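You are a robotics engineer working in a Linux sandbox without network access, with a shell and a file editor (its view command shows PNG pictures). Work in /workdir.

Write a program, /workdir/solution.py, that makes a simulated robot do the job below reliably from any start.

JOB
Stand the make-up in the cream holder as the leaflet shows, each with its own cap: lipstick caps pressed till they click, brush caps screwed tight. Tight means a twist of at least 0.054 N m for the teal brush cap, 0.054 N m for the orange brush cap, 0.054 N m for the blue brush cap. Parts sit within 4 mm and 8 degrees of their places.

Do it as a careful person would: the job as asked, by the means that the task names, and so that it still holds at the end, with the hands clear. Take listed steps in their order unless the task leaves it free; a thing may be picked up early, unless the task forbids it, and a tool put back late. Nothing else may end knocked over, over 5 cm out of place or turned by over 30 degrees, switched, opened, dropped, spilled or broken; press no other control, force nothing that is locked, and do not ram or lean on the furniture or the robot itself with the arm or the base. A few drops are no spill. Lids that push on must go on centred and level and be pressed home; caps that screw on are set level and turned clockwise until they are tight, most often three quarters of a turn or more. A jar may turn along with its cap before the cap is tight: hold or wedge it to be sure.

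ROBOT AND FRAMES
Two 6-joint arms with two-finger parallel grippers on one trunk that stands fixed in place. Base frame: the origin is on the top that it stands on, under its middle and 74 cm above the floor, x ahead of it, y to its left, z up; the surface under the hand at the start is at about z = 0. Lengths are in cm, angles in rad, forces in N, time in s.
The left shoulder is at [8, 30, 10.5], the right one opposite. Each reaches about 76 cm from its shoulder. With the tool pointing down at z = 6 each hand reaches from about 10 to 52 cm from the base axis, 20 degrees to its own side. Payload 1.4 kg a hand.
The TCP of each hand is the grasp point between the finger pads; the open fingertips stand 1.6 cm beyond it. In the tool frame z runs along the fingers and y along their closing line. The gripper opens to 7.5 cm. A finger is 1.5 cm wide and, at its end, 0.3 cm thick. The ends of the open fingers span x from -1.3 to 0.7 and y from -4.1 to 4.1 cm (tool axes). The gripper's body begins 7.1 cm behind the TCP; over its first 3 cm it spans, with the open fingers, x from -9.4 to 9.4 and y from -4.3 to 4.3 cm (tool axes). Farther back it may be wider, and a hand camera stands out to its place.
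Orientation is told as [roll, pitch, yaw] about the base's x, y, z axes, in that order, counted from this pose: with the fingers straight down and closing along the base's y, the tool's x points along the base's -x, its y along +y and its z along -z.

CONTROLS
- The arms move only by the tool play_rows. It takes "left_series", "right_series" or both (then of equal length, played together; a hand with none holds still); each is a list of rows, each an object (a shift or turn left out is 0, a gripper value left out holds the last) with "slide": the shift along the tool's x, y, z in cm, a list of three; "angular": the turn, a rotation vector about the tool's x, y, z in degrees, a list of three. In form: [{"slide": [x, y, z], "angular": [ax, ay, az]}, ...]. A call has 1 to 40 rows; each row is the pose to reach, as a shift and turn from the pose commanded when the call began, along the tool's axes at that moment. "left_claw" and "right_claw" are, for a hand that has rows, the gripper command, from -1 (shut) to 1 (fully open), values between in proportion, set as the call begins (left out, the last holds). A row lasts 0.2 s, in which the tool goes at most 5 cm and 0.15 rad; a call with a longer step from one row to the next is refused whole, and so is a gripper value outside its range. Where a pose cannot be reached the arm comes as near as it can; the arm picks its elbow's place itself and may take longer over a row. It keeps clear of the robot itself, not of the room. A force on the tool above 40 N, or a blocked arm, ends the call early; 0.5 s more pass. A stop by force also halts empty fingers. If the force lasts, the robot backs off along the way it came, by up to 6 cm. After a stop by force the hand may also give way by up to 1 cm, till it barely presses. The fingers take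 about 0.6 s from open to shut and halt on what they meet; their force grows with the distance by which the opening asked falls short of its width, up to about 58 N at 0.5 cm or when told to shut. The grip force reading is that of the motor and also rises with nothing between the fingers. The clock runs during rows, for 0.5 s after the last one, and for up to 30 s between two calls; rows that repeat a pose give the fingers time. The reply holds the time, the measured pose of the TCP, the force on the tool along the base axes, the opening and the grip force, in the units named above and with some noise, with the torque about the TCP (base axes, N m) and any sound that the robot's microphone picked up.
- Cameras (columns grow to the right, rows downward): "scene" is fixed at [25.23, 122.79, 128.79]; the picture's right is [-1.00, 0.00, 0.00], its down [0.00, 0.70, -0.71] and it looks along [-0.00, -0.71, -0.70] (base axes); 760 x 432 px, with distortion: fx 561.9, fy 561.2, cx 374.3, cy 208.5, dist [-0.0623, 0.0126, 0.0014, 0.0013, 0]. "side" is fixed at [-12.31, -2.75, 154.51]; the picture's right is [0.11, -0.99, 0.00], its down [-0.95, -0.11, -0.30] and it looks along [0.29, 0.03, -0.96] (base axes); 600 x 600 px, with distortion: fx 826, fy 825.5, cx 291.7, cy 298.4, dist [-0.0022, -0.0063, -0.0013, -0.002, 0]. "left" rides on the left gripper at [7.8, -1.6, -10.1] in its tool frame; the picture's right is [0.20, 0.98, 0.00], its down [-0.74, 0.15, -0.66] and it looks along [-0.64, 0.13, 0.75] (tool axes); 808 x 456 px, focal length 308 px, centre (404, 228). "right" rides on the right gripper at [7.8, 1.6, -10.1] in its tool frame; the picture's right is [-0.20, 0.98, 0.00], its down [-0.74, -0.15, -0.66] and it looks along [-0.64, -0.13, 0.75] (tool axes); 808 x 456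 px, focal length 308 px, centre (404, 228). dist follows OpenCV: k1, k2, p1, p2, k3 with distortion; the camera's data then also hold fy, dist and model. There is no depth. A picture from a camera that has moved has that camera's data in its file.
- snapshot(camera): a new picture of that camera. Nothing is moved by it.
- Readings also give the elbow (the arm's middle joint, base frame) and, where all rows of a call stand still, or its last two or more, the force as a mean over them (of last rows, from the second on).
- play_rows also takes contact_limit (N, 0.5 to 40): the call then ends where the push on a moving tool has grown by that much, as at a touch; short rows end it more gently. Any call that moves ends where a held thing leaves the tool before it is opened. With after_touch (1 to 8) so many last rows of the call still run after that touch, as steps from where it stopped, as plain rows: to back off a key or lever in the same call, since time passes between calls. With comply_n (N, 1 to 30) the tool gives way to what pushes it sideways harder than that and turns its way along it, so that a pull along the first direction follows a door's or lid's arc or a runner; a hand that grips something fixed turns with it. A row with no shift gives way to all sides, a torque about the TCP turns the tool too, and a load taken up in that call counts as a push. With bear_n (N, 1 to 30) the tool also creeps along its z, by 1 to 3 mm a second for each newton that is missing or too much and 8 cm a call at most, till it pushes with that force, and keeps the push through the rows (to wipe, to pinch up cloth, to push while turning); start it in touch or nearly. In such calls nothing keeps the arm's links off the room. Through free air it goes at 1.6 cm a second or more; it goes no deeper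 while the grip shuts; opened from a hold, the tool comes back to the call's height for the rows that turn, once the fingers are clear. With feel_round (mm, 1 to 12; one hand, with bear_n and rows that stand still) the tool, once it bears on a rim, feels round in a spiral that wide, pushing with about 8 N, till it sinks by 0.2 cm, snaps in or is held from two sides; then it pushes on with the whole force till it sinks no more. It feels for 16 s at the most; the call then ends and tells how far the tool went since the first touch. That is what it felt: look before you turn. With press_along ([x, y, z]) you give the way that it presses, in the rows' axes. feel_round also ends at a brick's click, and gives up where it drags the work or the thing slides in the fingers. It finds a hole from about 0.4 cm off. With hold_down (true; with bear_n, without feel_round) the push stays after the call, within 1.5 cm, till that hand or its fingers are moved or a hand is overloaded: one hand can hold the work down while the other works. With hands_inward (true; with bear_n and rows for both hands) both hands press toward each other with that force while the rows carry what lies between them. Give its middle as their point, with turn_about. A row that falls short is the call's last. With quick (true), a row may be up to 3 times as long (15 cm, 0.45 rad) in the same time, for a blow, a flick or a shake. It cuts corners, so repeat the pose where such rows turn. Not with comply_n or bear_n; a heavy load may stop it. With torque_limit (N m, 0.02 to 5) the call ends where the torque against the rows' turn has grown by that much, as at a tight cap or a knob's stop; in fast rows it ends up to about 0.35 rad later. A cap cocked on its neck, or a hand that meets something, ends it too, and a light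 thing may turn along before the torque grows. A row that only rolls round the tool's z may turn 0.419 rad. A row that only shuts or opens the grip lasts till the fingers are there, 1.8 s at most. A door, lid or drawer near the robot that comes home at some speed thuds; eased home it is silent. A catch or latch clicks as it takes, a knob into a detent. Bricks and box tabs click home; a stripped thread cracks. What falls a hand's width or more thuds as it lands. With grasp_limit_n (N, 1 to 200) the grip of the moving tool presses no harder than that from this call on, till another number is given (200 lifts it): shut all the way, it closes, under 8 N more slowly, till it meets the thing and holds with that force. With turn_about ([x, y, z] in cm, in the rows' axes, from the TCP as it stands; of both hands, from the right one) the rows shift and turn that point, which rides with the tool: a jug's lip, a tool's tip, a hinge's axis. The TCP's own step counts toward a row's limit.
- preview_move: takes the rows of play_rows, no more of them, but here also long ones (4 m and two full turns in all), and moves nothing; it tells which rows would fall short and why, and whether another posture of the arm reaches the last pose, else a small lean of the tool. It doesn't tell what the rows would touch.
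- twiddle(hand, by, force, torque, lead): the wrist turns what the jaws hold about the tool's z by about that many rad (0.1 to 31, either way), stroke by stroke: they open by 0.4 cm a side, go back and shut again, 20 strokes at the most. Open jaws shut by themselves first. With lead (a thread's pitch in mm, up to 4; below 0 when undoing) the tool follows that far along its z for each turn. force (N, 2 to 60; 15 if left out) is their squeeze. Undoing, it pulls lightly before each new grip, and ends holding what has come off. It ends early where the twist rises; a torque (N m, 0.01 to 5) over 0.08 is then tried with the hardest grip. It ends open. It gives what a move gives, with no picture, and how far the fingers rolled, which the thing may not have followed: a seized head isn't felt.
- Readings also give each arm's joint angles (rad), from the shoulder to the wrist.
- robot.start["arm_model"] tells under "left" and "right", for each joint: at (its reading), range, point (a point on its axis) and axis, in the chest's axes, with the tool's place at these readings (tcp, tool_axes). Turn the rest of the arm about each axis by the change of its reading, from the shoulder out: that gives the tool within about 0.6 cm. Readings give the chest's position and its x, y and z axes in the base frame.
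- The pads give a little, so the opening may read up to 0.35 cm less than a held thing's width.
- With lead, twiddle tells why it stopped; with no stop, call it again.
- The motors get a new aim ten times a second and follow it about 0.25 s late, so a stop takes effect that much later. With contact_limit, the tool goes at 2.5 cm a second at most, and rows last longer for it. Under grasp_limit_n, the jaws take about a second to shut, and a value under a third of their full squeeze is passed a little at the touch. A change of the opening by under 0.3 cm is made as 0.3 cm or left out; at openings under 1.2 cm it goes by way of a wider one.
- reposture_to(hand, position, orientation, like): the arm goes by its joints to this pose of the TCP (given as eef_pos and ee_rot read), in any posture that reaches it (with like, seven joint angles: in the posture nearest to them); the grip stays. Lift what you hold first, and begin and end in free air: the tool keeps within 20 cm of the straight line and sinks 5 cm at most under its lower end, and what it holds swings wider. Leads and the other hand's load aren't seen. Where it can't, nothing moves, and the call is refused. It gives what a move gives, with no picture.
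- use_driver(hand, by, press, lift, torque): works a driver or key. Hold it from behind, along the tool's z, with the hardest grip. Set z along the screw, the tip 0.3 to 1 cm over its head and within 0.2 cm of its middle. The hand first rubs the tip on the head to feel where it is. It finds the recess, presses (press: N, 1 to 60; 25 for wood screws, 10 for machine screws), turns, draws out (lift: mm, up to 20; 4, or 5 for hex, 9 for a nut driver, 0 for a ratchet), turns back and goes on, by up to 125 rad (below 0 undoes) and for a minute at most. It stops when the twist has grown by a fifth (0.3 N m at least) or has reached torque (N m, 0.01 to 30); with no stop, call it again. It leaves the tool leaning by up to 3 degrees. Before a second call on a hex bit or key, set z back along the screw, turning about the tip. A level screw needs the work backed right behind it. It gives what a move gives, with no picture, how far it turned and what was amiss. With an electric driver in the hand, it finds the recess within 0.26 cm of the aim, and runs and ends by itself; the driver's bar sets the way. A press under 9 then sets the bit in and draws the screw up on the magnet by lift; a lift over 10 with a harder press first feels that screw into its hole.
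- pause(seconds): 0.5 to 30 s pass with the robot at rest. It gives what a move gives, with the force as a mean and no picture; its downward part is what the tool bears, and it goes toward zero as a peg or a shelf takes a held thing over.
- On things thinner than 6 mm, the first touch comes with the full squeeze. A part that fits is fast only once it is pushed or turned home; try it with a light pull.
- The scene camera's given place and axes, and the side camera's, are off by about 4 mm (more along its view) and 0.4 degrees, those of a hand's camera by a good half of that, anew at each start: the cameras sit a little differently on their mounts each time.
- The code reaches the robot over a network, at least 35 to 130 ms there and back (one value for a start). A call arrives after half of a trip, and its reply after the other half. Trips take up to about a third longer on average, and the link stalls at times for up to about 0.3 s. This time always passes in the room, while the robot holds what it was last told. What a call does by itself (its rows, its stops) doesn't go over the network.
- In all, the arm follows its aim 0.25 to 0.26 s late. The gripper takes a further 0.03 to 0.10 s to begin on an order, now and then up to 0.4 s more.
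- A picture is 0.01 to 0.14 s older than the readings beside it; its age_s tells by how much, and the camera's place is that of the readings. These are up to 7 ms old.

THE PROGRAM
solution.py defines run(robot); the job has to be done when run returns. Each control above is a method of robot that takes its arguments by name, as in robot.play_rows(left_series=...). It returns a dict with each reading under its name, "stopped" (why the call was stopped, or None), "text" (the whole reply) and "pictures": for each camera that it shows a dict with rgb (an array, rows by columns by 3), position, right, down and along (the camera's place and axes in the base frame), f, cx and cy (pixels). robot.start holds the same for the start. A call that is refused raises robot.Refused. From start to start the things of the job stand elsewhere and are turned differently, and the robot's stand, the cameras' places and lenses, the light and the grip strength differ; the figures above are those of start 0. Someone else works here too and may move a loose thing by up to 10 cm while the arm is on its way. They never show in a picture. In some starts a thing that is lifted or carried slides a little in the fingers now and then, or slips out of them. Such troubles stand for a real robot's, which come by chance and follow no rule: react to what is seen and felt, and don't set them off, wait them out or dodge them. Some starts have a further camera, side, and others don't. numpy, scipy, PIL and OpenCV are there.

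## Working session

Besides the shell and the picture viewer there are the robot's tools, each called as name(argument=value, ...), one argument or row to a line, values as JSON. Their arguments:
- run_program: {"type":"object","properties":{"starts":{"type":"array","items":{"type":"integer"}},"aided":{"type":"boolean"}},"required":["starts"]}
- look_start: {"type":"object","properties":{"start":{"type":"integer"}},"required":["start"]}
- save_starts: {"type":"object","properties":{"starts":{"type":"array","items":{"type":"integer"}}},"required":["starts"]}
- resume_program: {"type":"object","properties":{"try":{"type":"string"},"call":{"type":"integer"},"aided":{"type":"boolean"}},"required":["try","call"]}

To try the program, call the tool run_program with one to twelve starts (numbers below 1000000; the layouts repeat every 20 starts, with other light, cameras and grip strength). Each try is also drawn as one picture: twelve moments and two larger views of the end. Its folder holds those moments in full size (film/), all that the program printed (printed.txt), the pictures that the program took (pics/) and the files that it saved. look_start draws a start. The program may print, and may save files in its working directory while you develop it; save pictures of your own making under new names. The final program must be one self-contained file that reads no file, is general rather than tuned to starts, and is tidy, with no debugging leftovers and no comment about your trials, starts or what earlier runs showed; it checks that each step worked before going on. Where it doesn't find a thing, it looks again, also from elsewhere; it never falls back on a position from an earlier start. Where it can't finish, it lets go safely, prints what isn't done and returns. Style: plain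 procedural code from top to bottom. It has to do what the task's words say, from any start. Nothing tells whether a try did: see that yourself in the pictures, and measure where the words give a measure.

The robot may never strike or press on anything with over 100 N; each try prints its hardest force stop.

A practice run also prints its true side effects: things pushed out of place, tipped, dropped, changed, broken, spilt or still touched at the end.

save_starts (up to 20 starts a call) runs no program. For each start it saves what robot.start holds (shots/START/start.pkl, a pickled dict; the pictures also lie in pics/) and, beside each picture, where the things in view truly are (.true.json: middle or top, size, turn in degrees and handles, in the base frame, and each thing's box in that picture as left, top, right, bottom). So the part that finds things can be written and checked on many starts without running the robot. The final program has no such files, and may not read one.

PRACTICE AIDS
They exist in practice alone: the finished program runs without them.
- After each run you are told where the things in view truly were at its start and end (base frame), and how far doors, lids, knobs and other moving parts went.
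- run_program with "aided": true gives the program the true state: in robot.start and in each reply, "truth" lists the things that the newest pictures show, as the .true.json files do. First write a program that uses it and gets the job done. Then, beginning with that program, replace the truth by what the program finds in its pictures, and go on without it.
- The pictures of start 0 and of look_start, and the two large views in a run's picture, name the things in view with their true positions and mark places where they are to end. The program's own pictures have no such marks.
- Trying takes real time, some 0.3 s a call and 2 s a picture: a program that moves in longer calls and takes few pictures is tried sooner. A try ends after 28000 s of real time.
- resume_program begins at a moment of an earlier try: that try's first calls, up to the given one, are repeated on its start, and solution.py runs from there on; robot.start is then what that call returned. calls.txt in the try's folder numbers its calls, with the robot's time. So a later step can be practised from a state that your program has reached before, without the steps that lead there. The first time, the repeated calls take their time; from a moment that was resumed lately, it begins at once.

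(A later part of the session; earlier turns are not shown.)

View /workdir/v/a.png

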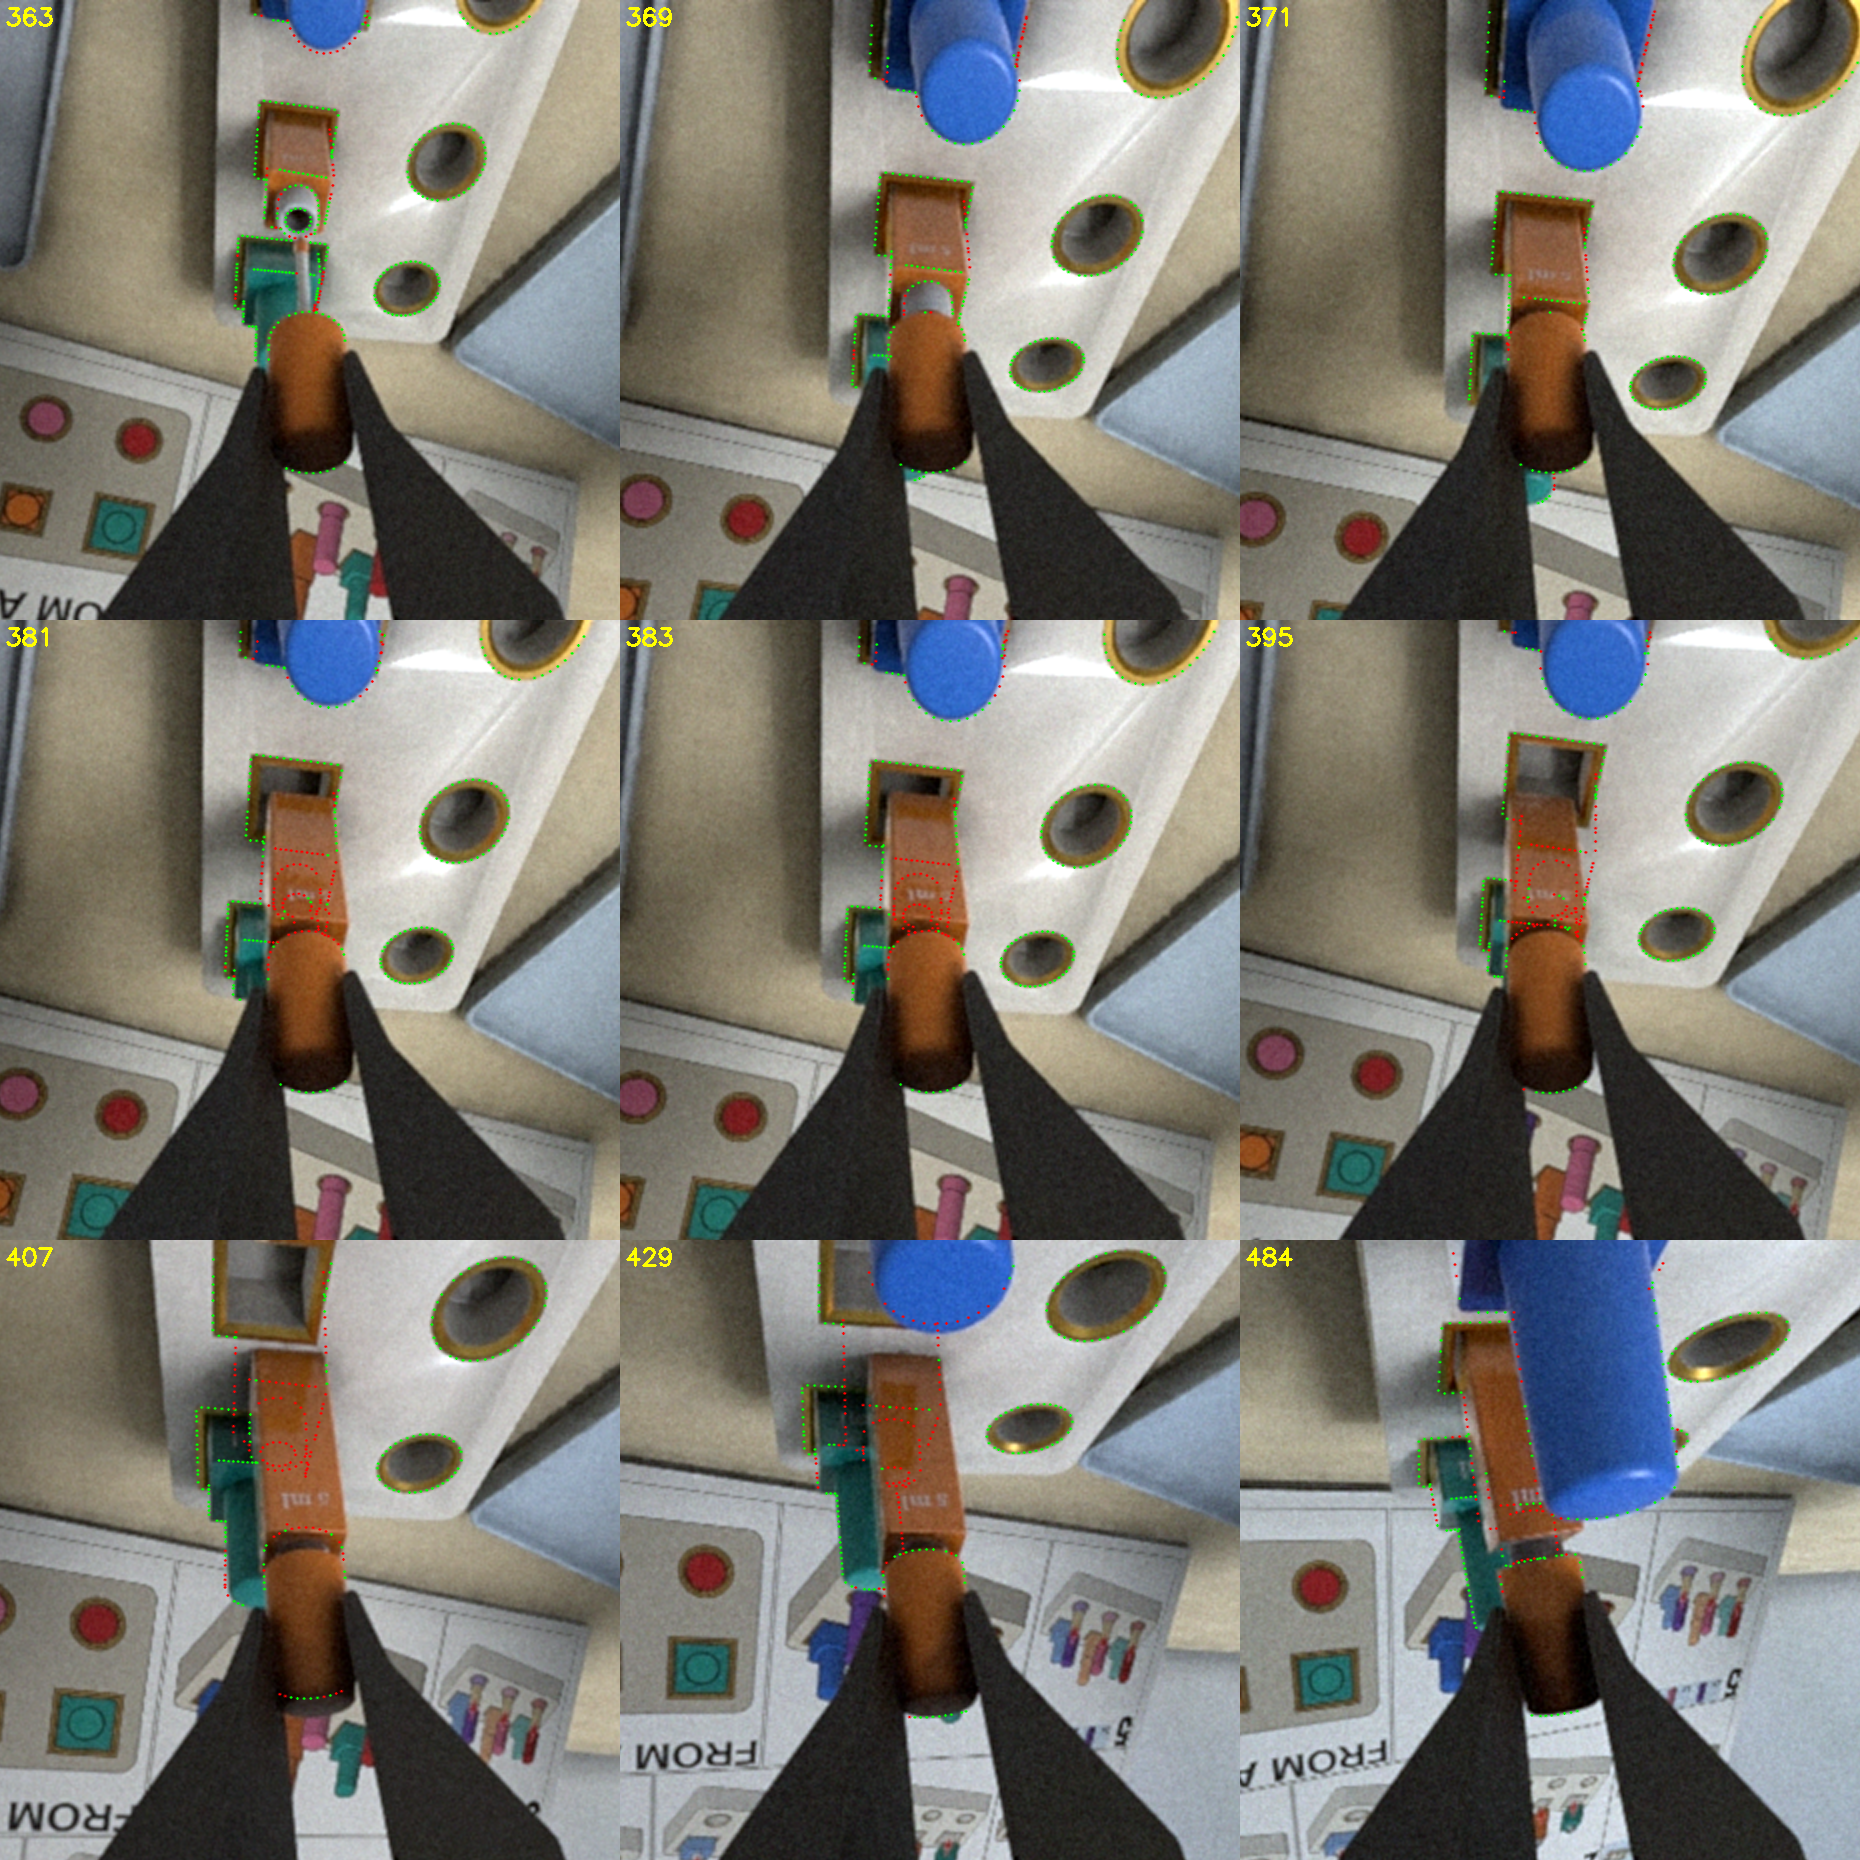

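```bash
cd /workdir && wc -l src/*.py && cat src/1_model.py
```

```text
  413 src/1_model.py
  396 src/2_see.py
  173 src/3_move.py
  434 src/4_job.py
 1416 total
"""Stand the make-up in the holder as the leaflet shows and close each piece with its own cap.

Units are cm, rad and N, and poses are 4 x 4 matrices. The arms' readings are off by degrees, so
one filter estimates the joints' offsets, the camera mounts and the poses of all things by fitting
their outlines to the pictures of the hand cameras. Every move is aimed with that estimate.
"""
import re
from types import SimpleNamespace

import cv2
import numpy as np
from scipy.spatial import ConvexHull

DEG = np.pi / 180
X_AXIS, Y_AXIS, UP = np.eye(3)
HANDS = ('left', 'right')

# The leaflet: each colour's socket, seen from above with the square sockets at the back.
BOTTLES = {'teal': (-5.4, 2.7), 'blue': (5.4, 2.7), 'orange': (0.0, 2.7)}
LIPSTICKS = {'red': (-5.4, -2.7), 'pink': (0.0, -2.7), 'purple': (5.4, -2.7)}

# The kit's colours in log-chroma space: range of hue in degrees, and usual saturation.
COLOURS = {'teal': (-178, -137, 1.0), 'blue': (-137, -102, 1.0), 'purple': (-102, -45, 0.7),
           'pink': (-40, 11, 0.5), 'red': (11, 42, 1.0), 'orange': (42, 72, 1.0), 'gold': (68, 95, 0.8)}

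HOLDER_TOP = 3.0
SOCKET_FLOOR = 1.2
TRAY_FLOOR = 0.4
RACK_TOP = 5.0

# Corners of a finger in the tool frame, y counted outward from its pad.
FINGER = np.array([[0.564, 0, 1.436], [0.51, 0.27, 1.59], [0.525, 0.744, -1.128],
                   [0.521, 2.86, -6.184], [-0.246, 0, 1.849], [-1.802, 0, 0.234],
                   [-5.39, 0.238, -3.798]])
PINCH = np.array([-0.1, 0.0, 1.3])
JOINTS = [0, 1, 3, 4, 5, 6]
BASE_PLAY = 0.14 * DEG
EDGE_NOISE = 0.7
EDGE_BIAS = 0.4
TWIST = 0.06

job = SimpleNamespace()


class Trouble(Exception):
    """A step didn't work out."""


# ---------------------------------------------------------------- geometry

def unit(v):
    return v / (np.linalg.norm(v, axis=-1, keepdims=True) + 1e-12)


def pose(shift=(0, 0, 0), turn=(0, 0, 0)):
    T = np.eye(4)
    T[:3, :3] = cv2.Rodrigues(np.array(turn, float))[0]
    T[:3, 3] = shift
    return T


def inverse(T):
    back = np.eye(4)
    back[:3, :3] = T[:3, :3].T
    back[:3, 3] = -T[:3, 3] @ T[:3, :3]
    return back


def apply(T, points):
    return np.asarray(points, float) @ T[:3, :3].T + T[:3, 3]


def difference(A, B):
    """Shift and turn, along the base axes, that take pose A to pose B."""
    return np.r_[B[:3, 3] - A[:3, 3], cv2.Rodrigues(B[:3, :3] @ A[:3, :3].T)[0].ravel()]


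def moved(T, step):
    """Pose T after a shift and a turn about its own origin, along the base axes."""
    after = pose(turn=step[3:]) @ T
    after[:3, 3] = T[:3, 3] + step[:3]
    return after


def raised(T, height):
    return pose(height * UP) @ T


def yaw_of(T):
    return np.arctan2(T[1, 0], T[0, 0])


def lean_of(T):
    return np.arccos(np.clip(T[2, 2], -1, 1))


def wrapped(angle, period=2 * np.pi):
    return (angle + period / 2) % period - period / 2


def hull(points):
    """The faces of a convex body, as rows of outward normal and offset."""
    return np.unique(ConvexHull(points).equations.round(5), axis=0)


def outside(faces, points):
    """How far the points lie outside a convex body."""
    return (points @ faces[:, :3].T + faces[:, 3]).max(-1)


def behind(faces, eye, points):
    """Which points a convex body hides from the eye."""
    start = faces[:, :3] @ eye + faces[:, 3]
    rate = (points - eye) @ faces[:, :3].T
    cut = -start / np.where(abs(rate) < 1e-9, 1e-9, rate)
    enter = np.where(rate < 0, cut, 0).max(1)
    return enter < np.minimum(np.where(rate >= 0, cut, 1).min(1), 1)


# ---------------------------------------------------------------- shapes

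def contour(half, z, square, middle=(0, 0), gap=0.14):
    """Points on a level square or circle, and its outward normals there."""
    if square:
        hx, hy = np.broadcast_to(half, 2)
        points, normals = [], []
        for normal, out, side in ((X_AXIS, hx, hy), (Y_AXIS, hy, hx), (-X_AXIS, hx, hy), (-Y_AXIS, hy, hx)):
            along = np.linspace(0.15 - side, side - 0.15, int(2 * round(side, 1) / gap))
            points.append(normal * out + np.outer(along, np.cross(UP, normal)))
            normals.append(np.tile(normal, (len(along), 1)))
        points, normals = np.vstack(points), np.vstack(normals)
    else:
        angle = np.linspace(0, 2 * np.pi, int(2 * np.pi * round(half, 1) / gap), endpoint=False)
        normals = np.c_[np.cos(angle), np.sin(angle), 0 * angle]
        points = normals * half
    return points + [*middle, z], normals


def prism(colour, half, low, high, square=False, bevel=0.0, ends=(0, 1), sides=True):
    """An upright box or cylinder: its convex body and the edges that show in a picture.

    An edge point is a row of place, tangent and the normals of the two faces that meet there.
    """
    edges = [np.zeros((0, 12))]
    for end in ends:
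        points, normals = contour(half - bevel, (low + bevel, high - bevel)[end], square)
        lid = np.tile(UP if end else -UP, (len(points), 1))
        edges.append(np.c_[points, np.cross(UP, normals), lid, normals])
    heights = np.linspace(low + 0.2, high - 0.2, max(2, int(round(high - low, 1) / 0.17)))
    signs = [(1, 1), (1, -1), (-1, 1), (-1, -1)]
    if square:
        corners = np.array(signs) * (half - 0.04)
        for sx, sy in signs * sides:
            x, y = np.multiply((sx, sy), half - bevel)
            edges.append(np.array([[x, y, z, *UP, sx, 0, 0, 0, sy, 0] for z in heights]))
    else:
        angle = np.arange(12) * np.pi / 6
        corners = np.c_[np.cos(angle), np.sin(angle)] * (half - 0.04)
    faces = hull([[*corner, z] for corner in corners for z in (low + 0.04, high - 0.04)])
    skin = np.vstack([contour(half + 0.1 * square, z, square, gap=0.5)[0] for z in (high, high - 0.7)])
    return SimpleNamespace(colour=colour, half=half, low=low, high=high, bevel=bevel, faces=faces, skin=skin,
                           edges=np.vstack(edges), walls=heights if sides and not square else [])


def marking(colour, half, z, square=False, middle=(0, 0), inside=1):
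    """A line on a level face, as rows of place, tangent and direction towards its colour."""
    points, normals = contour(half, z, square, middle, gap=0.2 if half > 1 else 0.14)
    return colour, np.c_[points, np.cross(UP, normals), -inside * normals]


def holder_shape():
    rims = [marking('gold', 1.31 if colour == 'orange' else 1.76, HOLDER_TOP, True, at)
            for colour, at in BOTTLES.items()]
    rims += [marking('gold', 1.37, HOLDER_TOP, False, at) for at in LIPSTICKS.values()]
    block = prism(None, np.array([8.25, 5.25]), 0, HOLDER_TOP, square=True, ends=(), sides=False)
    return dict(kind='holder', parts=[block], marks=rims)


def bottle_shape(colour):
    half, shoulder, pinch = (0.95, 5.6, 3.9) if colour == 'orange' else (1.4, 3.4, 2.6)
    return dict(kind='bottle', width=2 * half, pinch=pinch, marks=[marking('pale', 0.38, shoulder + 1, inside=-1)],
                parts=[prism(colour, half, 0, shoulder, square=True, bevel=0.11),
                       prism('pale', 0.62, shoulder, shoulder + 1, bevel=0.12)])


def lipstick_shape(colour):
    return dict(kind='lipstick', width=1.62, pinch=3.5,
                marks=[marking(None, 0.82, 2.6), marking(colour, 0.63 if colour == 'pink' else 0.7, 5.21)],
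                parts=[prism(colour, 1.0, 0, 2.6, bevel=0.03), prism('gold', 0.81, 2.6, 5.2, ends=()),
                       prism(colour, 0.6, 5.2, 6.3, ends=(), sides=False)])


def lid_shape(colour):
    return dict(kind='lid', stand_off=0.2, width=2.0, pinch=2.3, marks=[], parts=[prism(colour, 1.0, 0, 4.2, bevel=0.125)])


def brush_shape(colour):
    stem = 4.3 if colour == 'orange' else 2.1
    return dict(kind='brush', stand_off=0.4, width=1.9, pinch=1.7, marks=[],
                parts=[prism(colour, 0.92, 0, 3.4, bevel=0.125),
                       prism(None, 0.2, -stem, 0, ends=(), sides=False)])


def outline(thing, eye):
    """The lines of a thing that face the eye: rows of place, tangent and inward direction,
    and for each row the colour on its inner side (None on a crease)."""
    rows, colours = [], []
    for colour, line in thing.marks:
        rows.append(line)
        colours += [colour] * len(line)
    for part in thing.parts:
        place, tangent, first, second = np.split(part.edges, 4, axis=1)
        sight = eye - place
        facing = ((sight * first).sum(1) > 0).astype(int) + ((sight * second).sum(1) > 0)
        out = unit(np.cross(tangent, sight))
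        out *= np.sign((out * (first + second)).sum(1))[:, None]
        grazing = np.minimum((unit(sight) * first).sum(1), (unit(sight) * second).sum(1)) < 0.15
        crease = (facing == 2) & ~grazing & (part.bevel < 0.12)
        place = place + part.bevel * np.where(crease[:, None], unit(first + second), out)
        keep = crease | (facing == 1)
        rows.append(np.c_[place, tangent, -out][keep])
        colours += [None if c else part.colour for c in crease[keep]]
        if len(part.walls) and np.hypot(*eye[:2]) > 1.5 * part.half:
            spread = np.arccos(part.half / np.hypot(*eye[:2]))
            for angle in np.arctan2(eye[1], eye[0]) + np.array([spread, -spread]):
                normal = np.array([np.cos(angle), np.sin(angle), 0])
                rows.append(np.array([[*(part.half * normal + z * UP), *UP, *-normal] for z in part.walls]))
                colours += [part.colour] * len(part.walls)
    rows = np.vstack(rows)
    length = np.linalg.norm(np.cross(rows[:, 3:6], unit(eye - rows[:, :3])), axis=1)
    keep = np.diff(np.cumsum(length) // 1, prepend=-1) > 0
    return rows[keep], np.array(colours, object)[keep]


def finger_outline(opening):
    """Rows of place, tangent and inward direction on the silhouettes of both fingers."""
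    rows = []
    for a, b, count, inward in ((0, 1, 3, -UP), (1, 2, 12, -Y_AXIS), (2, 3, 12, -Y_AXIS),
                                (4, 5, 12, Y_AXIS), (5, 6, 12, Y_AXIS)):
        for share in np.linspace(0.15, 0.72, count):
            place = FINGER[a] + share * (FINGER[b] - FINGER[a]) + opening / 2 * Y_AXIS
            rows.append(np.r_[place, FINGER[b] - FINGER[a], inward])
    return np.vstack([rows, rows * np.tile([1, -1, 1], 3)])


def finger_bodies(opening):
    """The corners of the convex pieces that make up the fingers and their rail."""
    tip = [[0.56, 0, 1.6], [0.52, 0.28, 1.6], [-0.3, 0, 1.8], [-0.3, 0.28, 1.8], [-1.8, 0, 0.25],
           [-1.8, 0.4, 0.25], [0.56, 0, -1.15], [0.53, 0.75, -1.15], [-3, 0, -1.15], [-3, 0.75, -1.15]]
    root = tip[6:] + [[0.56, 0, -7], [0.53, 3.1, -6.6], [-7.5, 0, -6.2], [-7.5, 2.9, -6.2]]
    rail = np.array([[x, y, z] for x in (-9.4, 1.0) for y in (-5, 5) for z in (-6.4, -10)])
    return [(np.array(piece) + opening / 2 * Y_AXIS) * [1, side, 1]
            for piece in (tip, root) for side in (1, -1)] + [rail]


# ---------------------------------------------------------------- arms

def forward(hand, angles):
    """The tool's pose for these joint angles, and how each joint shifts and turns it."""
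    arm = job.arms[hand]
    T, axes, points = np.eye(4), [], []
    for axis, point, change in zip(arm.axes, arm.points, angles - arm.zero):
        axes.append(T[:3, :3] @ axis)
        points.append(apply(T, point))
        step = pose(turn=axis * change)
        step[:3, 3] = point - step[:3, :3] @ point
        T = T @ step
    T = T @ arm.tool
    return T, np.c_[np.cross(axes, T[:3, 3] - points), axes].T


def solve(hand, target, angles):
    """Joint angles that put the tool at the target, or None where the arm is too short."""
    weight = np.array([1, 1, 1, 20, 20, 20])
    for _ in range(20):
        T, jacobian = forward(hand, angles)
        error = difference(T, target) * weight
        if abs(error).max() < 0.003:
            return angles
        J = jacobian * weight[:, None]
        step = np.linalg.solve(J.T @ J + 0.05 * np.eye(6), J.T @ error)
        angles = angles + step / max(1, abs(step).max() / 0.5)
    return None


def take_reading(reply):
    """Keep the readings of a reply. The first joint's link trails its motor within its play."""
    job.reply = reply
    for hand, arm in job.arms.items():
        roll, pitch, yaw = reply[hand + '_ee_rot']
        read = (pose(reply[hand + '_eef_pos'], yaw * UP) @ pose(turn=pitch * Y_AXIS)
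                @ pose(turn=roll * X_AXIS) @ pose(turn=np.pi * Y_AXIS))
        angles = np.array(reply[hand + '_joint angles'])[JOINTS]
        finer = solve(hand, read, angles)
        angles = angles if finer is None else finer
        arm.slack[0] = np.clip(arm.slack[0] - (angles[0] - arm.angles[0]), -BASE_PLAY, BASE_PLAY)
        arm.angles, arm.read, arm.opening = angles, read, reply[hand + '_gripper_width']


# ---------------------------------------------------------------- the estimate

def new_slot(sigma):
    """Six more numbers in the estimate."""
    size = len(job.state)
    job.state = np.r_[job.state, np.zeros(6)]
    job.cover = np.pad(job.cover, (0, 6))
    slot = np.arange(size, size + 6)
    loosen(slot, sigma)
    return slot


def loosen(slot, sigma, pivot=0.0):
    """Add doubt to six numbers. For a thing, the turns are about a point at some height on its axis."""
    spread = np.eye(6) * sigma
    spread[:3] -= pivot * np.cross(spread[3:].T, UP).T
    job.cover[np.ix_(slot, slot)] += spread @ spread.T


def put(thing, parent, T, sigma):
    """Forget what was known of a thing: it is now at T in the parent's frame, give or take sigma."""
    thing.parent, thing.anchor = parent, T
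    job.state[thing.slot] = job.cover[thing.slot] = job.cover[:, thing.slot] = 0
    loosen(thing.slot, sigma, pivot_of(thing))


def pivot_of(thing):
    return thing.pinch if thing.parent in HANDS else 0.0


def where(name, state=None):
    """The estimated true pose of a hand's tool or of a thing."""
    state = job.state if state is None else state
    if name == 'base':
        return np.eye(4)
    if name in HANDS:
        arm = job.arms[name]
        return foot(name, state) @ forward(name, arm.angles + arm.slack + state[arm.slot])[0]
    thing = job.things[name]
    change = state[thing.slot]
    return where(thing.parent, state) @ thing.anchor @ pose(change[:3], change[3:])


def foot(hand, state):
    """How an arm stands off its given place."""
    arm = job.arms[hand]
    return moved(pose(arm.points[0]), state[arm.foot_slot]) @ pose(-arm.points[0])


def mount(hand, state=None):
    arm = job.arms[hand]
    return moved(arm.mount, (job.state if state is None else state)[arm.mount_slot])


def camera(hand, state=None):
    return where(hand, state) @ mount(hand, state)


def chain(name):
    """A thing and all that it rides on."""
    if name == 'base' or name in HANDS:
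        return [name]
    return [name] + chain(job.things[name].parent)


def known():
    return [thing for thing in job.things.values() if thing.parent]


def observe(quantity, value, sigma):
    """Update the estimate with the knowledge that a quantity has this value."""
    before = quantity(job.state)
    slope = np.array([quantity(job.state + 1e-4 * step) - before for step in np.eye(len(job.state))]) / 1e-4
    gain = job.cover @ slope / (slope @ job.cover @ slope + sigma ** 2)
    job.state = job.state + gain * (value - before)
    job.cover = job.cover - np.outer(gain, slope @ job.cover)


def set_up(robot):
    job.robot, job.state, job.cover = robot, np.zeros(0), np.zeros((0, 0))
    job.arms, job.things, job.far, job.wide = {}, {}, 47.0, 60.0
    for hand, side in zip(HANDS, (1, -1)):
        model, chest = robot.start['arm_model'][hand], np.array(robot.start['chest position'])
        tool = pose(model['tcp'] + chest)
        u, _, vt = np.linalg.svd(np.transpose(model['tool_axes']))
        tool[:3, :3] = u @ vt
        lens = pose([7.75, -1.6 * side, -10.02])
        along = unit(np.array([-0.643, 0.1333 * side, 0.7543]))
        right = unit(np.cross(UP, along)) * -1
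        lens[:3, :3] = np.c_[right, np.cross(along, right), along]
        zero = np.array(model['at'])[JOINTS]
        job.arms[hand] = SimpleNamespace(
            side=side, axes=unit(np.array(model['axis'])[JOINTS]), zero=zero, tool=tool, mount=lens,
            points=np.array(model['point'])[JOINTS] + chest, limits=np.array(model['range'])[JOINTS],
            angles=zero, seen_at=zero, slack=np.zeros(6), slot=new_slot(2 * DEG),
            foot_slot=new_slot([0.4, 0.4, 0.3, DEG, DEG, 0.001]), mount_slot=new_slot([0.22] * 3 + [0.25 * DEG] * 3))
    shapes = {'holder': holder_shape()}
    for colour in BOTTLES:
        shapes[colour + ' bottle'] = bottle_shape(colour)
        shapes[colour + ' brush cap'] = brush_shape(colour)
    for colour in LIPSTICKS:
        shapes[colour + ' lipstick'] = lipstick_shape(colour)
        shapes[colour + ' lipstick cap'] = lid_shape(colour)
    for name, shape in shapes.items():
        job.things[name] = SimpleNamespace(name=name, colour=shape['parts'][0].colour, parent=None,
                                           low=min(part.low for part in shape['parts']),
                                           high=max(part.high for part in shape['parts']),
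                                           hand='right' if name.endswith('cap') else 'left', sightings=0,
                                           last=None,
                                           done=False, anchor=None, slot=new_slot(1.0), match=None, **shape)
    job.working, job.clicked = None, False
    take_reading(robot.start)
    for arm in job.arms.values():
        arm.sent = arm.read
```

```bash
cd /workdir && cat src/2_see.py
```

```text
# ---------------------------------------------------------------- pictures

def develop(picture):
    """A picture with the colour cast taken out against the grey gripper, and its lens."""
    rgb = picture['rgb'].astype(np.float32)
    grey = rgb[400:450, 260:550].mean((0, 1))
    rgb *= grey.mean() / grey * 70 / max(np.median(rgb), 20)
    return SimpleNamespace(rgb=rgb, smooth=cv2.GaussianBlur(rgb, (0, 0), 0.8), maps={},
                           focus=picture['f'], centre=np.array([picture['cx'], picture['cy']]) - 0.5)


def chroma(rgb, colour):
    """The pixels' tints as complex numbers, turned so that a colour's hue lies on the real axis."""
    red, green, blue = np.moveaxis(np.log(np.maximum(rgb, 0) + 6), -1, 0)
    tint = 0.866 * (red - green) + 1j * ((red + green) / 2 - blue)
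    return tint * np.exp(-0.5j * DEG * sum(COLOURS[colour][:2]))


def likeness(rgb, colour):
    """How strongly pixels show a colour."""
    level = np.log(np.maximum(rgb, 0) + 6)
    if colour == 'pale':
        return level.min(-1) / 2
    if colour == 'dark':
        return -level.mean(-1)
    low, high, saturation = COLOURS[colour]
    tint = chroma(rgb, colour)
    inside = (high - low) / 2 - abs(np.angle(tint)) / DEG
    return abs(tint) / saturation * np.clip(0.5 + inside / 8, 0, 1)


def colour_map(view, colour):
    if colour not in view.maps:
        view.maps[colour] = likeness(view.smooth, colour).astype(np.float32)
    return view.maps[colour]


def sample(image, pixels):
    at = pixels.astype(np.float32)
    return cv2.remap(image, at[..., 0], at[..., 1], cv2.INTER_LINEAR, borderMode=cv2.BORDER_REPLICATE)


def project(view, points):
    """Pixels of points given in the camera's frame."""
    return view.focus * points[..., :2] / np.maximum(points[..., 2:], 0.5) + view.centre


def in_frame(view, pixels, margin=5):
    return ((pixels > margin) & (pixels < np.array(view.rgb.shape[1::-1]) - 1 - margin)).all(-1)


def draw(view, T, rows):
    """Pixels of outline rows whose frame is T from the camera, and inward normals in the picture."""
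    pixels = project(view, apply(T, rows[:, :3]))
    tangent = unit(project(view, apply(T, rows[:, :3] + 0.01 * rows[:, 3:6])) - pixels)
    inward = project(view, apply(T, rows[:, :3] + 0.01 * rows[:, 6:])) - pixels
    normal = tangent[:, ::-1] * [1, -1]
    return pixels, normal * np.where((normal * inward).sum(1) < 0, -1, 1)[:, None]


def screens(hand):
    """Name, colour and faces, in the camera's frame, of all bodies that may hide something from it."""
    to_camera = inverse(camera(hand))
    bodies = []
    for other in HANDS:
        for corners in finger_bodies(job.arms[other].opening):
            faces = hull(apply(to_camera @ where(other), corners))
            bodies.append((other, 'grey', faces - [0, 0, 0, 0.09 if other == hand else 1.0]))
    for thing in known():
        back = inverse(to_camera @ where(thing.name))
        bodies += [(thing.name, part.colour or 'grey', part.faces @ back) for part in thing.parts]
    return bodies


def visible(view, thing, T, bodies):
    """The outline rows and colours that the camera sees of a thing at T, and their share of all.

    An edge doesn't show behind another body, nor in front of one that has its own colour.
    """
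    eye = inverse(T)[:3, 3]
    rows, colours = outline(thing, eye)
    keep = ~np.any([behind(part.faces, eye, rows[:, :3]) for part in thing.parts], 0)
    points, beyond = apply(T, rows[:, :3]), 2 * apply(T, rows[:, :3] - 0.08 * unit(rows[:, 6:]))
    others = [(colour, faces) for name, colour, faces in bodies if name != thing.name]
    for colour, faces in others:
        if colour in colours:
            keep &= (colours != colour) | ~behind(faces, np.zeros(3), beyond) | behind(faces, np.zeros(3), points)
    whole = keep.sum()
    keep &= (points[:, 2] > 3) & (points[:, 2] < 45) & in_frame(view, project(view, points))
    for colour, faces in others:
        keep[keep] = ~behind(faces, np.zeros(3), points[keep])
    return rows[keep], colours[keep], keep.sum() / max(whole, 1)


def snap(view, pixels, normals, colours, reach):
    """The shift in the picture that lays an outline best on its colours, and how well (0 to 1)."""
    steps = np.arange(-reach, reach + 1, 1.0 + (reach > 16))
    shifts = np.stack(np.meshgrid(steps, steps), -1).reshape(-1, 2)
    total, count = np.zeros(len(shifts)), 0
    for colour in set(colours) - {None}:
        own = colours == colour
        at, step = shifts[:, None] + pixels[own], 1.5 * normals[own]
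        rise = sample(colour_map(view, colour), at + step) - sample(colour_map(view, colour), at - step)
        total += np.tanh(rise / 0.25).clip(-0.3).sum(1)
        count += own.sum()
    score = total / max(count, 1)
    best = np.argmax(score - 0.06 * (shifts ** 2).sum(1) / reach ** 2)
    return shifts[best], score[best]


def find_edges(view, pixels, normals, colours, reach):
    """For each outline pixel, the edge nearby along its normal, and whether there is one."""
    steps = np.arange(-reach - 2, reach + 2.1, 0.5)
    line = pixels[:, None] + steps[:, None] * normals[:, None]
    aside = (normals[:, ::-1] * [1, -1])[:, None]
    profile = sum(sample(view.rgb, line + k * aside) for k in (-1, 0, 1)) / 3
    change = profile[:, 4:] - profile[:, :-4]
    grey = change.mean(-1, keepdims=True)
    slope = np.sqrt((grey ** 2)[..., 0] + 2 * ((change - grey) ** 2).sum(-1))
    middle = slope[:, 2:-2]
    valid = (middle >= slope[:, 1:-3]) & (middle > slope[:, 3:-1]) & (middle > 5)
    worth = np.sqrt(middle) * np.exp(-0.7 * (steps[4:-4] / reach) ** 2)
    for colour in set(colours) - {None}:
        own = colours == colour
        shown = likeness(profile[own], colour)
        rise = shown[:, 8:] - shown[:, :-8]
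        if colour in COLOURS:
            shown = chroma(profile[own], colour).real / COLOURS[colour][2]
            rise = np.maximum(rise, 0.7 * (shown[:, 8:] - shown[:, :-8]))
        valid[own] &= rise > 0.07
        worth[own] *= np.sqrt(rise.clip(0, 0.5))
    peak = np.argmax(worth * valid, 1)
    index = np.arange(len(peak))
    around = slope[index[:, None], peak[:, None] + np.arange(5)]
    weight = np.maximum(around - np.maximum(around[:, :1], around[:, -1:]).clip(None, 0.9 * around[:, 2:3]), 0)
    offset = steps[4:-4][peak] + weight @ np.linspace(-1, 1, 5) / (weight.sum(1) + 1e-9)
    return pixels + offset[:, None] * normals, valid[index, peak]


def sensitivity(view, frame, points, slots, state):
    """How the pixels of points move with each number of the estimate."""
    pixels = project(view, apply(frame(state), points))
    columns = []
    for slot in slots:
        nudged = state.copy()
        nudged[slot] += 1e-4
        columns.append((project(view, apply(frame(nudged), points)) - pixels) / 1e-4)
    return np.stack(columns, -1)


def fit(view, frame, rows, colours, slots, shift, reaches):
    """Update the estimate so that an outline, in a frame that depends on it, lies on the edges.

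    Tells the share of the outline that matches, and how far the estimate had to give (in sigmas).
    """
    before, spread = job.state[slots], job.cover[np.ix_(slots, slots)]
    prior = np.linalg.inv(spread)
    state = job.state.copy()
    for reach in reaches:
        pixels, normals = draw(view, frame(state), rows)
        edges, found = find_edges(view, pixels + shift, normals, colours, reach)
        miss = ((edges - pixels) * normals).sum(1)
        doubt = (miss - normals @ shift) / (0.15 * reach ** 1.5)
        weight = found / (1 + doubt ** 2) / (1 + len(miss) / 150) / EDGE_NOISE ** 2
        J = (sensitivity(view, frame, rows[:, :3], slots, state) * normals[..., None]).sum(1)
        weighted = (J - weight @ J / (weight.sum() + EDGE_BIAS ** -2)).T * weight
        information = prior + weighted @ J
        state[slots] += np.linalg.solve(information, prior @ (before - state[slots]) + weighted @ miss)
        shift = np.zeros(2)
    change, gain = state[slots] - before, job.cover[:, slots] @ prior
    job.state = job.state + gain @ change
    job.cover = job.cover - gain @ (spread - np.linalg.inv(information)) @ gain.T
    job.cover = (job.cover + job.cover.T) / 2
    return np.mean(found & (abs(miss) < 1.0)), np.sqrt(change @ prior @ change)


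def remember():
    return job.state.copy(), job.cover.copy(), [(thing.parent, thing.anchor) for thing in job.things.values()]


def recall(memory):
    job.state, job.cover = memory[0].copy(), memory[1].copy()
    for thing, (parent, anchor) in zip(job.things.values(), memory[2]):
        thing.parent, thing.anchor = parent, anchor


def take_picture(hand):
    """A new picture. The joints' offsets may have drifted with the way gone since the last one."""
    arm = job.arms[hand]
    way = abs(arm.angles - arm.seen_at)
    loosen(arm.slot, DEG * (0.03 + 0.08 * np.tanh(way / 0.01) + 0.35 * np.tanh(np.linalg.norm(way))))
    arm.seen_at = arm.angles
    view = develop(job.robot.snapshot(camera=hand)['pictures'][hand])
    view.hand = hand
    return view


def fit_mount(hand, view):
    """Find how the camera sits on its mount from the outline of the fingers."""
    arm = job.arms[hand]
    rows = finger_outline(arm.opening)
    before, results = remember(), []
    for reaches in ((12, 8, 5, 3, 2, 2), (22, 16, 12, 8, 5, 3, 2, 2), (6, 4, 3, 2, 2)):
        recall(before)
        match, _ = fit(view, lambda state: inverse(mount(hand, state)), rows,
                       np.full(len(rows), 'dark', object), arm.mount_slot, np.zeros(2), reaches)
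        results.append((match, remember()))
    match, best = max(results, key=lambda result: result[0])
    recall(best)
    return match


def fit_thing(view, thing, bodies, reaches=(4, 3, 2, 2, 2)):
    """Fit a thing near its expected pose. Tells its match (None if out of sight) and the surprise."""
    def frame(state):
        return inverse(camera(view.hand, state)) @ where(thing.name, state)

    rows, colours, share = visible(view, thing, frame(job.state), bodies)
    if share < 0.25 or len(rows) < (12 if thing.parent in HANDS else 20):
        return None, 0.0
    family = chain(thing.name)
    slots = [job.things[name].slot for name in family[:-1]]
    if family[-1] != view.hand:
        slots += [np.r_[arm.slot, arm.foot_slot] for name, arm in job.arms.items() if name in (view.hand, family[-1])]
    slots = np.concatenate(slots)
    J = sensitivity(view, frame, rows[:, :3].mean(0), slots, job.state)
    doubt = np.sqrt(np.trace(J @ job.cover[np.ix_(slots, slots)] @ J.T))
    shift, score = snap(view, *draw(view, frame(job.state), rows), colours, int(min(5 + 3 * doubt, 30)))
    if score < 0.2:
        return 0.0, 0.0
    return fit(view, frame, rows, colours, slots, shift, reaches)


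def holder_guesses(view):
    """Poses of the holder at which its gold rims agree with the picture."""
    step, corner = 0.25, np.array([5.0, -40.0])
    grid = np.stack(np.meshgrid(np.arange(220), np.arange(320), indexing='ij'), -1) * step + corner
    pixels = project(view, apply(inverse(camera(view.hand)), np.dstack([grid, 0 * grid[..., 0] + HOLDER_TOP])))
    gold = sample(colour_map(view, 'gold').clip(0, 0.9), pixels) * in_frame(view, pixels, 0)
    gold = cv2.morphologyEx(gold.astype(np.float32), cv2.MORPH_TOPHAT, np.ones((5, 5)))
    rims = np.vstack([line[:, :3] + 0.15 * line[:, 6:] for _, line in job.things['holder'].marks])
    guesses = []
    for yaw in np.arange(0, 360, 5) * DEG:
        kernel = np.zeros((81, 81), np.float32)
        np.add.at(kernel, tuple((apply(pose(turn=yaw * UP), rims)[:, :2].T / step + 40.5).astype(int)), 1)
        kernel = cv2.GaussianBlur(kernel, (0, 0), 1.6) - cv2.GaussianBlur(kernel, (0, 0), 5)
        score = cv2.filter2D(gold, -1, kernel, borderType=cv2.BORDER_CONSTANT)
        guesses.append((score.max(), yaw, grid.reshape(-1, 2)[score.argmax()]))
    peaks = [guess for i, guess in enumerate(guesses) if guess[0] >= max(guesses[i - 1][0], guesses[i - 71][0])]
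    return [pose([*at, 0], yaw * UP) for _, yaw, at in sorted(peaks, key=lambda guess: -guess[0])[:4]]


def standing_guesses(view, thing, floor):
    """Poses on a floor at which a thing would show its colours, with none of them beside it."""
    grid = np.stack(np.meshgrid(np.arange(10, job.far, 0.3), np.arange(-54, 54, 0.3), [floor], indexing='ij'), -1)[:, :, 0]
    eye = camera(view.hand)
    aside = unit(np.cross(grid - eye[:3, 3], UP))

    def shown(colour, points):
        pixels = project(view, apply(inverse(eye), points))
        return sample(colour_map(view, colour).clip(0, 0.7), pixels) * in_frame(view, pixels, 0)

    score = 0
    for part in thing.parts:
        if part.colour in COLOURS:
            middle = grid + (part.low + part.high) / 2 * UP
            inside = sum(shown(part.colour, grid + z * UP + k * part.half * aside)
                         for z in np.linspace(part.low, part.high, 4) for k in (-0.5, 0.5)) / 8
            score = score + np.sqrt(inside) - sum(
                shown(part.colour, middle + k * (1.3 * part.half + 0.5) * aside) for k in (-1, 1)) / 2
    score = cv2.GaussianBlur(score.astype(np.float32), (0, 0), 1)
    peaks = (score == cv2.dilate(score, np.ones((9, 9)))) & (score > max(0.35, 0.6 * score.max()))
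    yaws = np.arange(4) * np.pi / 8 if thing.kind == 'bottle' else [0]
    return [pose(at, yaw * UP) for at in grid[peaks][np.argsort(-score[peaks])[:4]] for yaw in yaws]


def has_colour(view, thing, bodies):
    """Whether the uppermost coloured part of a thing shows its colour (None where it is hidden).

    The glossy base of a lipstick mirrors its surroundings, so its stick is what tells.
    """
    if thing.kind == 'holder':
        return True
    part = [part for part in thing.parts if part.colour == thing.colour][-1]
    T = inverse(camera(view.hand)) @ where(thing.name)
    front = unit(inverse(T)[:3, 3] * [1, 1, 0])
    points = apply(T, [z * UP + part.half * (0.4 * front + k * np.cross(UP, front))
                       for z in np.linspace(part.low, part.high, 7)[2:5] for k in (-0.4, 0, 0.4)])
    shown = in_frame(view, project(view, points))
    for name, _, faces in bodies:
        shown &= name == thing.name or ~behind(faces, np.zeros(3), points)
    if shown.sum() < 6:
        return None
    tint = chroma(np.median(sample(view.smooth, project(view, points[shown])[None])[0], 0), thing.colour)
    low, high, saturation = COLOURS[thing.colour]
    return bool(abs(np.angle(tint)) < (high - low) / 2 * DEG
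                and abs(tint) > saturation * (0.6 if thing.kind == 'lipstick' else 0.25))


def plausible(thing, spot):
    """Whether a thing may be there: near where it was or else on its side, and not inside another."""
    if any(other.match and other.parent == 'base' and np.hypot(*(where(other.name)[:2, 3] - spot)) < 1.5
           for other in known() if other is not thing):
        return False
    if thing.last is not None:
        return np.hypot(*(spot - thing.last)) < 16
    return thing.kind == 'holder' or (spot[1] - where('holder')[1, 3]) * job.arms[thing.hand].side > 0


def search(view, thing):
    """Look for a loose thing all over a picture. Where it isn't found, nothing changes."""
    before, results = remember(), [(0.0, 0.0, remember())]
    bodies = [body for body in screens(view.hand) if thing.name not in chain(body[0])]
    if thing.kind == 'holder':
        guesses, sigma, reaches = holder_guesses(view), [2, 2, 0.02], (10, 8, 6, 4, 3, 2, 2)
    else:
        floor = RACK_TOP if thing.kind == 'brush' else TRAY_FLOOR
        guesses, reaches = standing_guesses(view, thing, floor), (5, 4, 3, 2, 2)
        sigma = [0.5, 0.5, 0.1 if thing.last is None else 0.3]
    for guess in guesses:
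        if not plausible(thing, guess[:2, 3]):
            continue
        recall(before)
        put(thing, 'base', guess, sigma + [0.002, 0.002, 0.2 if thing.kind in ('holder', 'bottle') else 0.002])
        match, surprise = fit_thing(view, thing, bodies, reaches)
        share = visible(view, thing, inverse(camera(view.hand)) @ where(thing.name), bodies)[2]
        if match and match > 0.6 and share > 0.7 and has_colour(view, thing, bodies):
            results.append((match * (1 + share) - 0.02 * surprise, match, remember()))
    _, thing.match, best = max(results, key=lambda result: result[0])
    recall(best)
    return bool(thing.match)


def follow(view, thing):
    """Fit a known thing; if that fails, allow that it has shifted. Keeps its match in the thing."""
    before, results = remember(), []
    bodies = screens(view.hand)
    for freedom in (0, 1):
        recall(before)
        loosen(thing.slot, freedom * play_of(thing), pivot_of(thing))
        thing.match, surprise = fit_thing(view, thing, bodies, (6,) * freedom + (4, 3, 2, 2, 2))
        if thing.match is None or (thing.match > 0.62 and surprise < 4.5):
            return
        results.append((thing.match - 0.04 * max(surprise - 4.5, 0) - 0.08 * freedom, remember()))
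    thing.match, best = max(results, key=lambda result: result[0])
    if thing.match < 0.42:
        thing.match, best = 0.0, before
    recall(best)


def fit_grip(view, thing, grip):
    """Find afresh how a thing sits in the fingers, trying several distances from the camera."""
    before, results = remember(), []
    sight = unit(apply(grip, thing.pinch * UP) - mount(view.hand)[:3, 3]) * [1, 0, 1]
    for depth in (0, -0.25, 0.25, -0.5, 0.5):
        recall(before)
        put(thing, view.hand, pose(depth * sight) @ grip, [0.25, 0.06, 0.25, DEG, 1.5 * DEG, DEG])
        match, surprise = fit_thing(view, thing, screens(view.hand))
        results.append(((match or 0) - 0.05 * abs(depth) - 0.01 * surprise, match or 0, remember()))
    _, thing.match, best = max(results, key=lambda result: result[0])
    recall(best)


def play_of(thing):
    """How a thing may shift unnoticed: in the fingers, on the table or in its seat."""
    if thing.parent in HANDS:
        return np.array([0.1, 0.05, 0.5, 0.04, 0.1, 0.02])
    if thing.parent == 'base':
        return np.array([0.6, 0.6, 0.01, 0, 0, 0.1 * (thing.kind in ('holder', 'bottle'))])
    return np.array([0.1, 0.1, 0.5, 0.05, 0.05, 0.02])


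def look(hand, wanted=()):
    """Take a picture and fit all things to it. Loose things that aren't in their places, and
    wanted ones that aren't known yet, are searched for."""
    view = take_picture(hand)
    eye = camera(hand)[:3, 3]
    for thing in sorted(known(), key=lambda thing: (thing.kind != 'holder',
                                                    np.linalg.norm(where(thing.name)[:3, 3] - eye))):
        loosen(thing.slot, 0.02 * play_of(thing), pivot_of(thing))
        follow(view, thing)
        if thing.match and thing.parent == 'base' and has_colour(view, thing, screens(hand)) is False:
            note('WRONG COLOUR', thing.name)
            thing.match = 0.0
        if thing.match == 0 and thing.parent == 'base' and search(view, thing):
            print(f'The {thing.name} has been moved.')
    for thing in wanted:
        if not thing.parent:
            search(view, thing)
    for thing in known():
        if thing.match:
            thing.sightings += 1
            thing.last = where(thing.name)[:2, 3]
    return view
```

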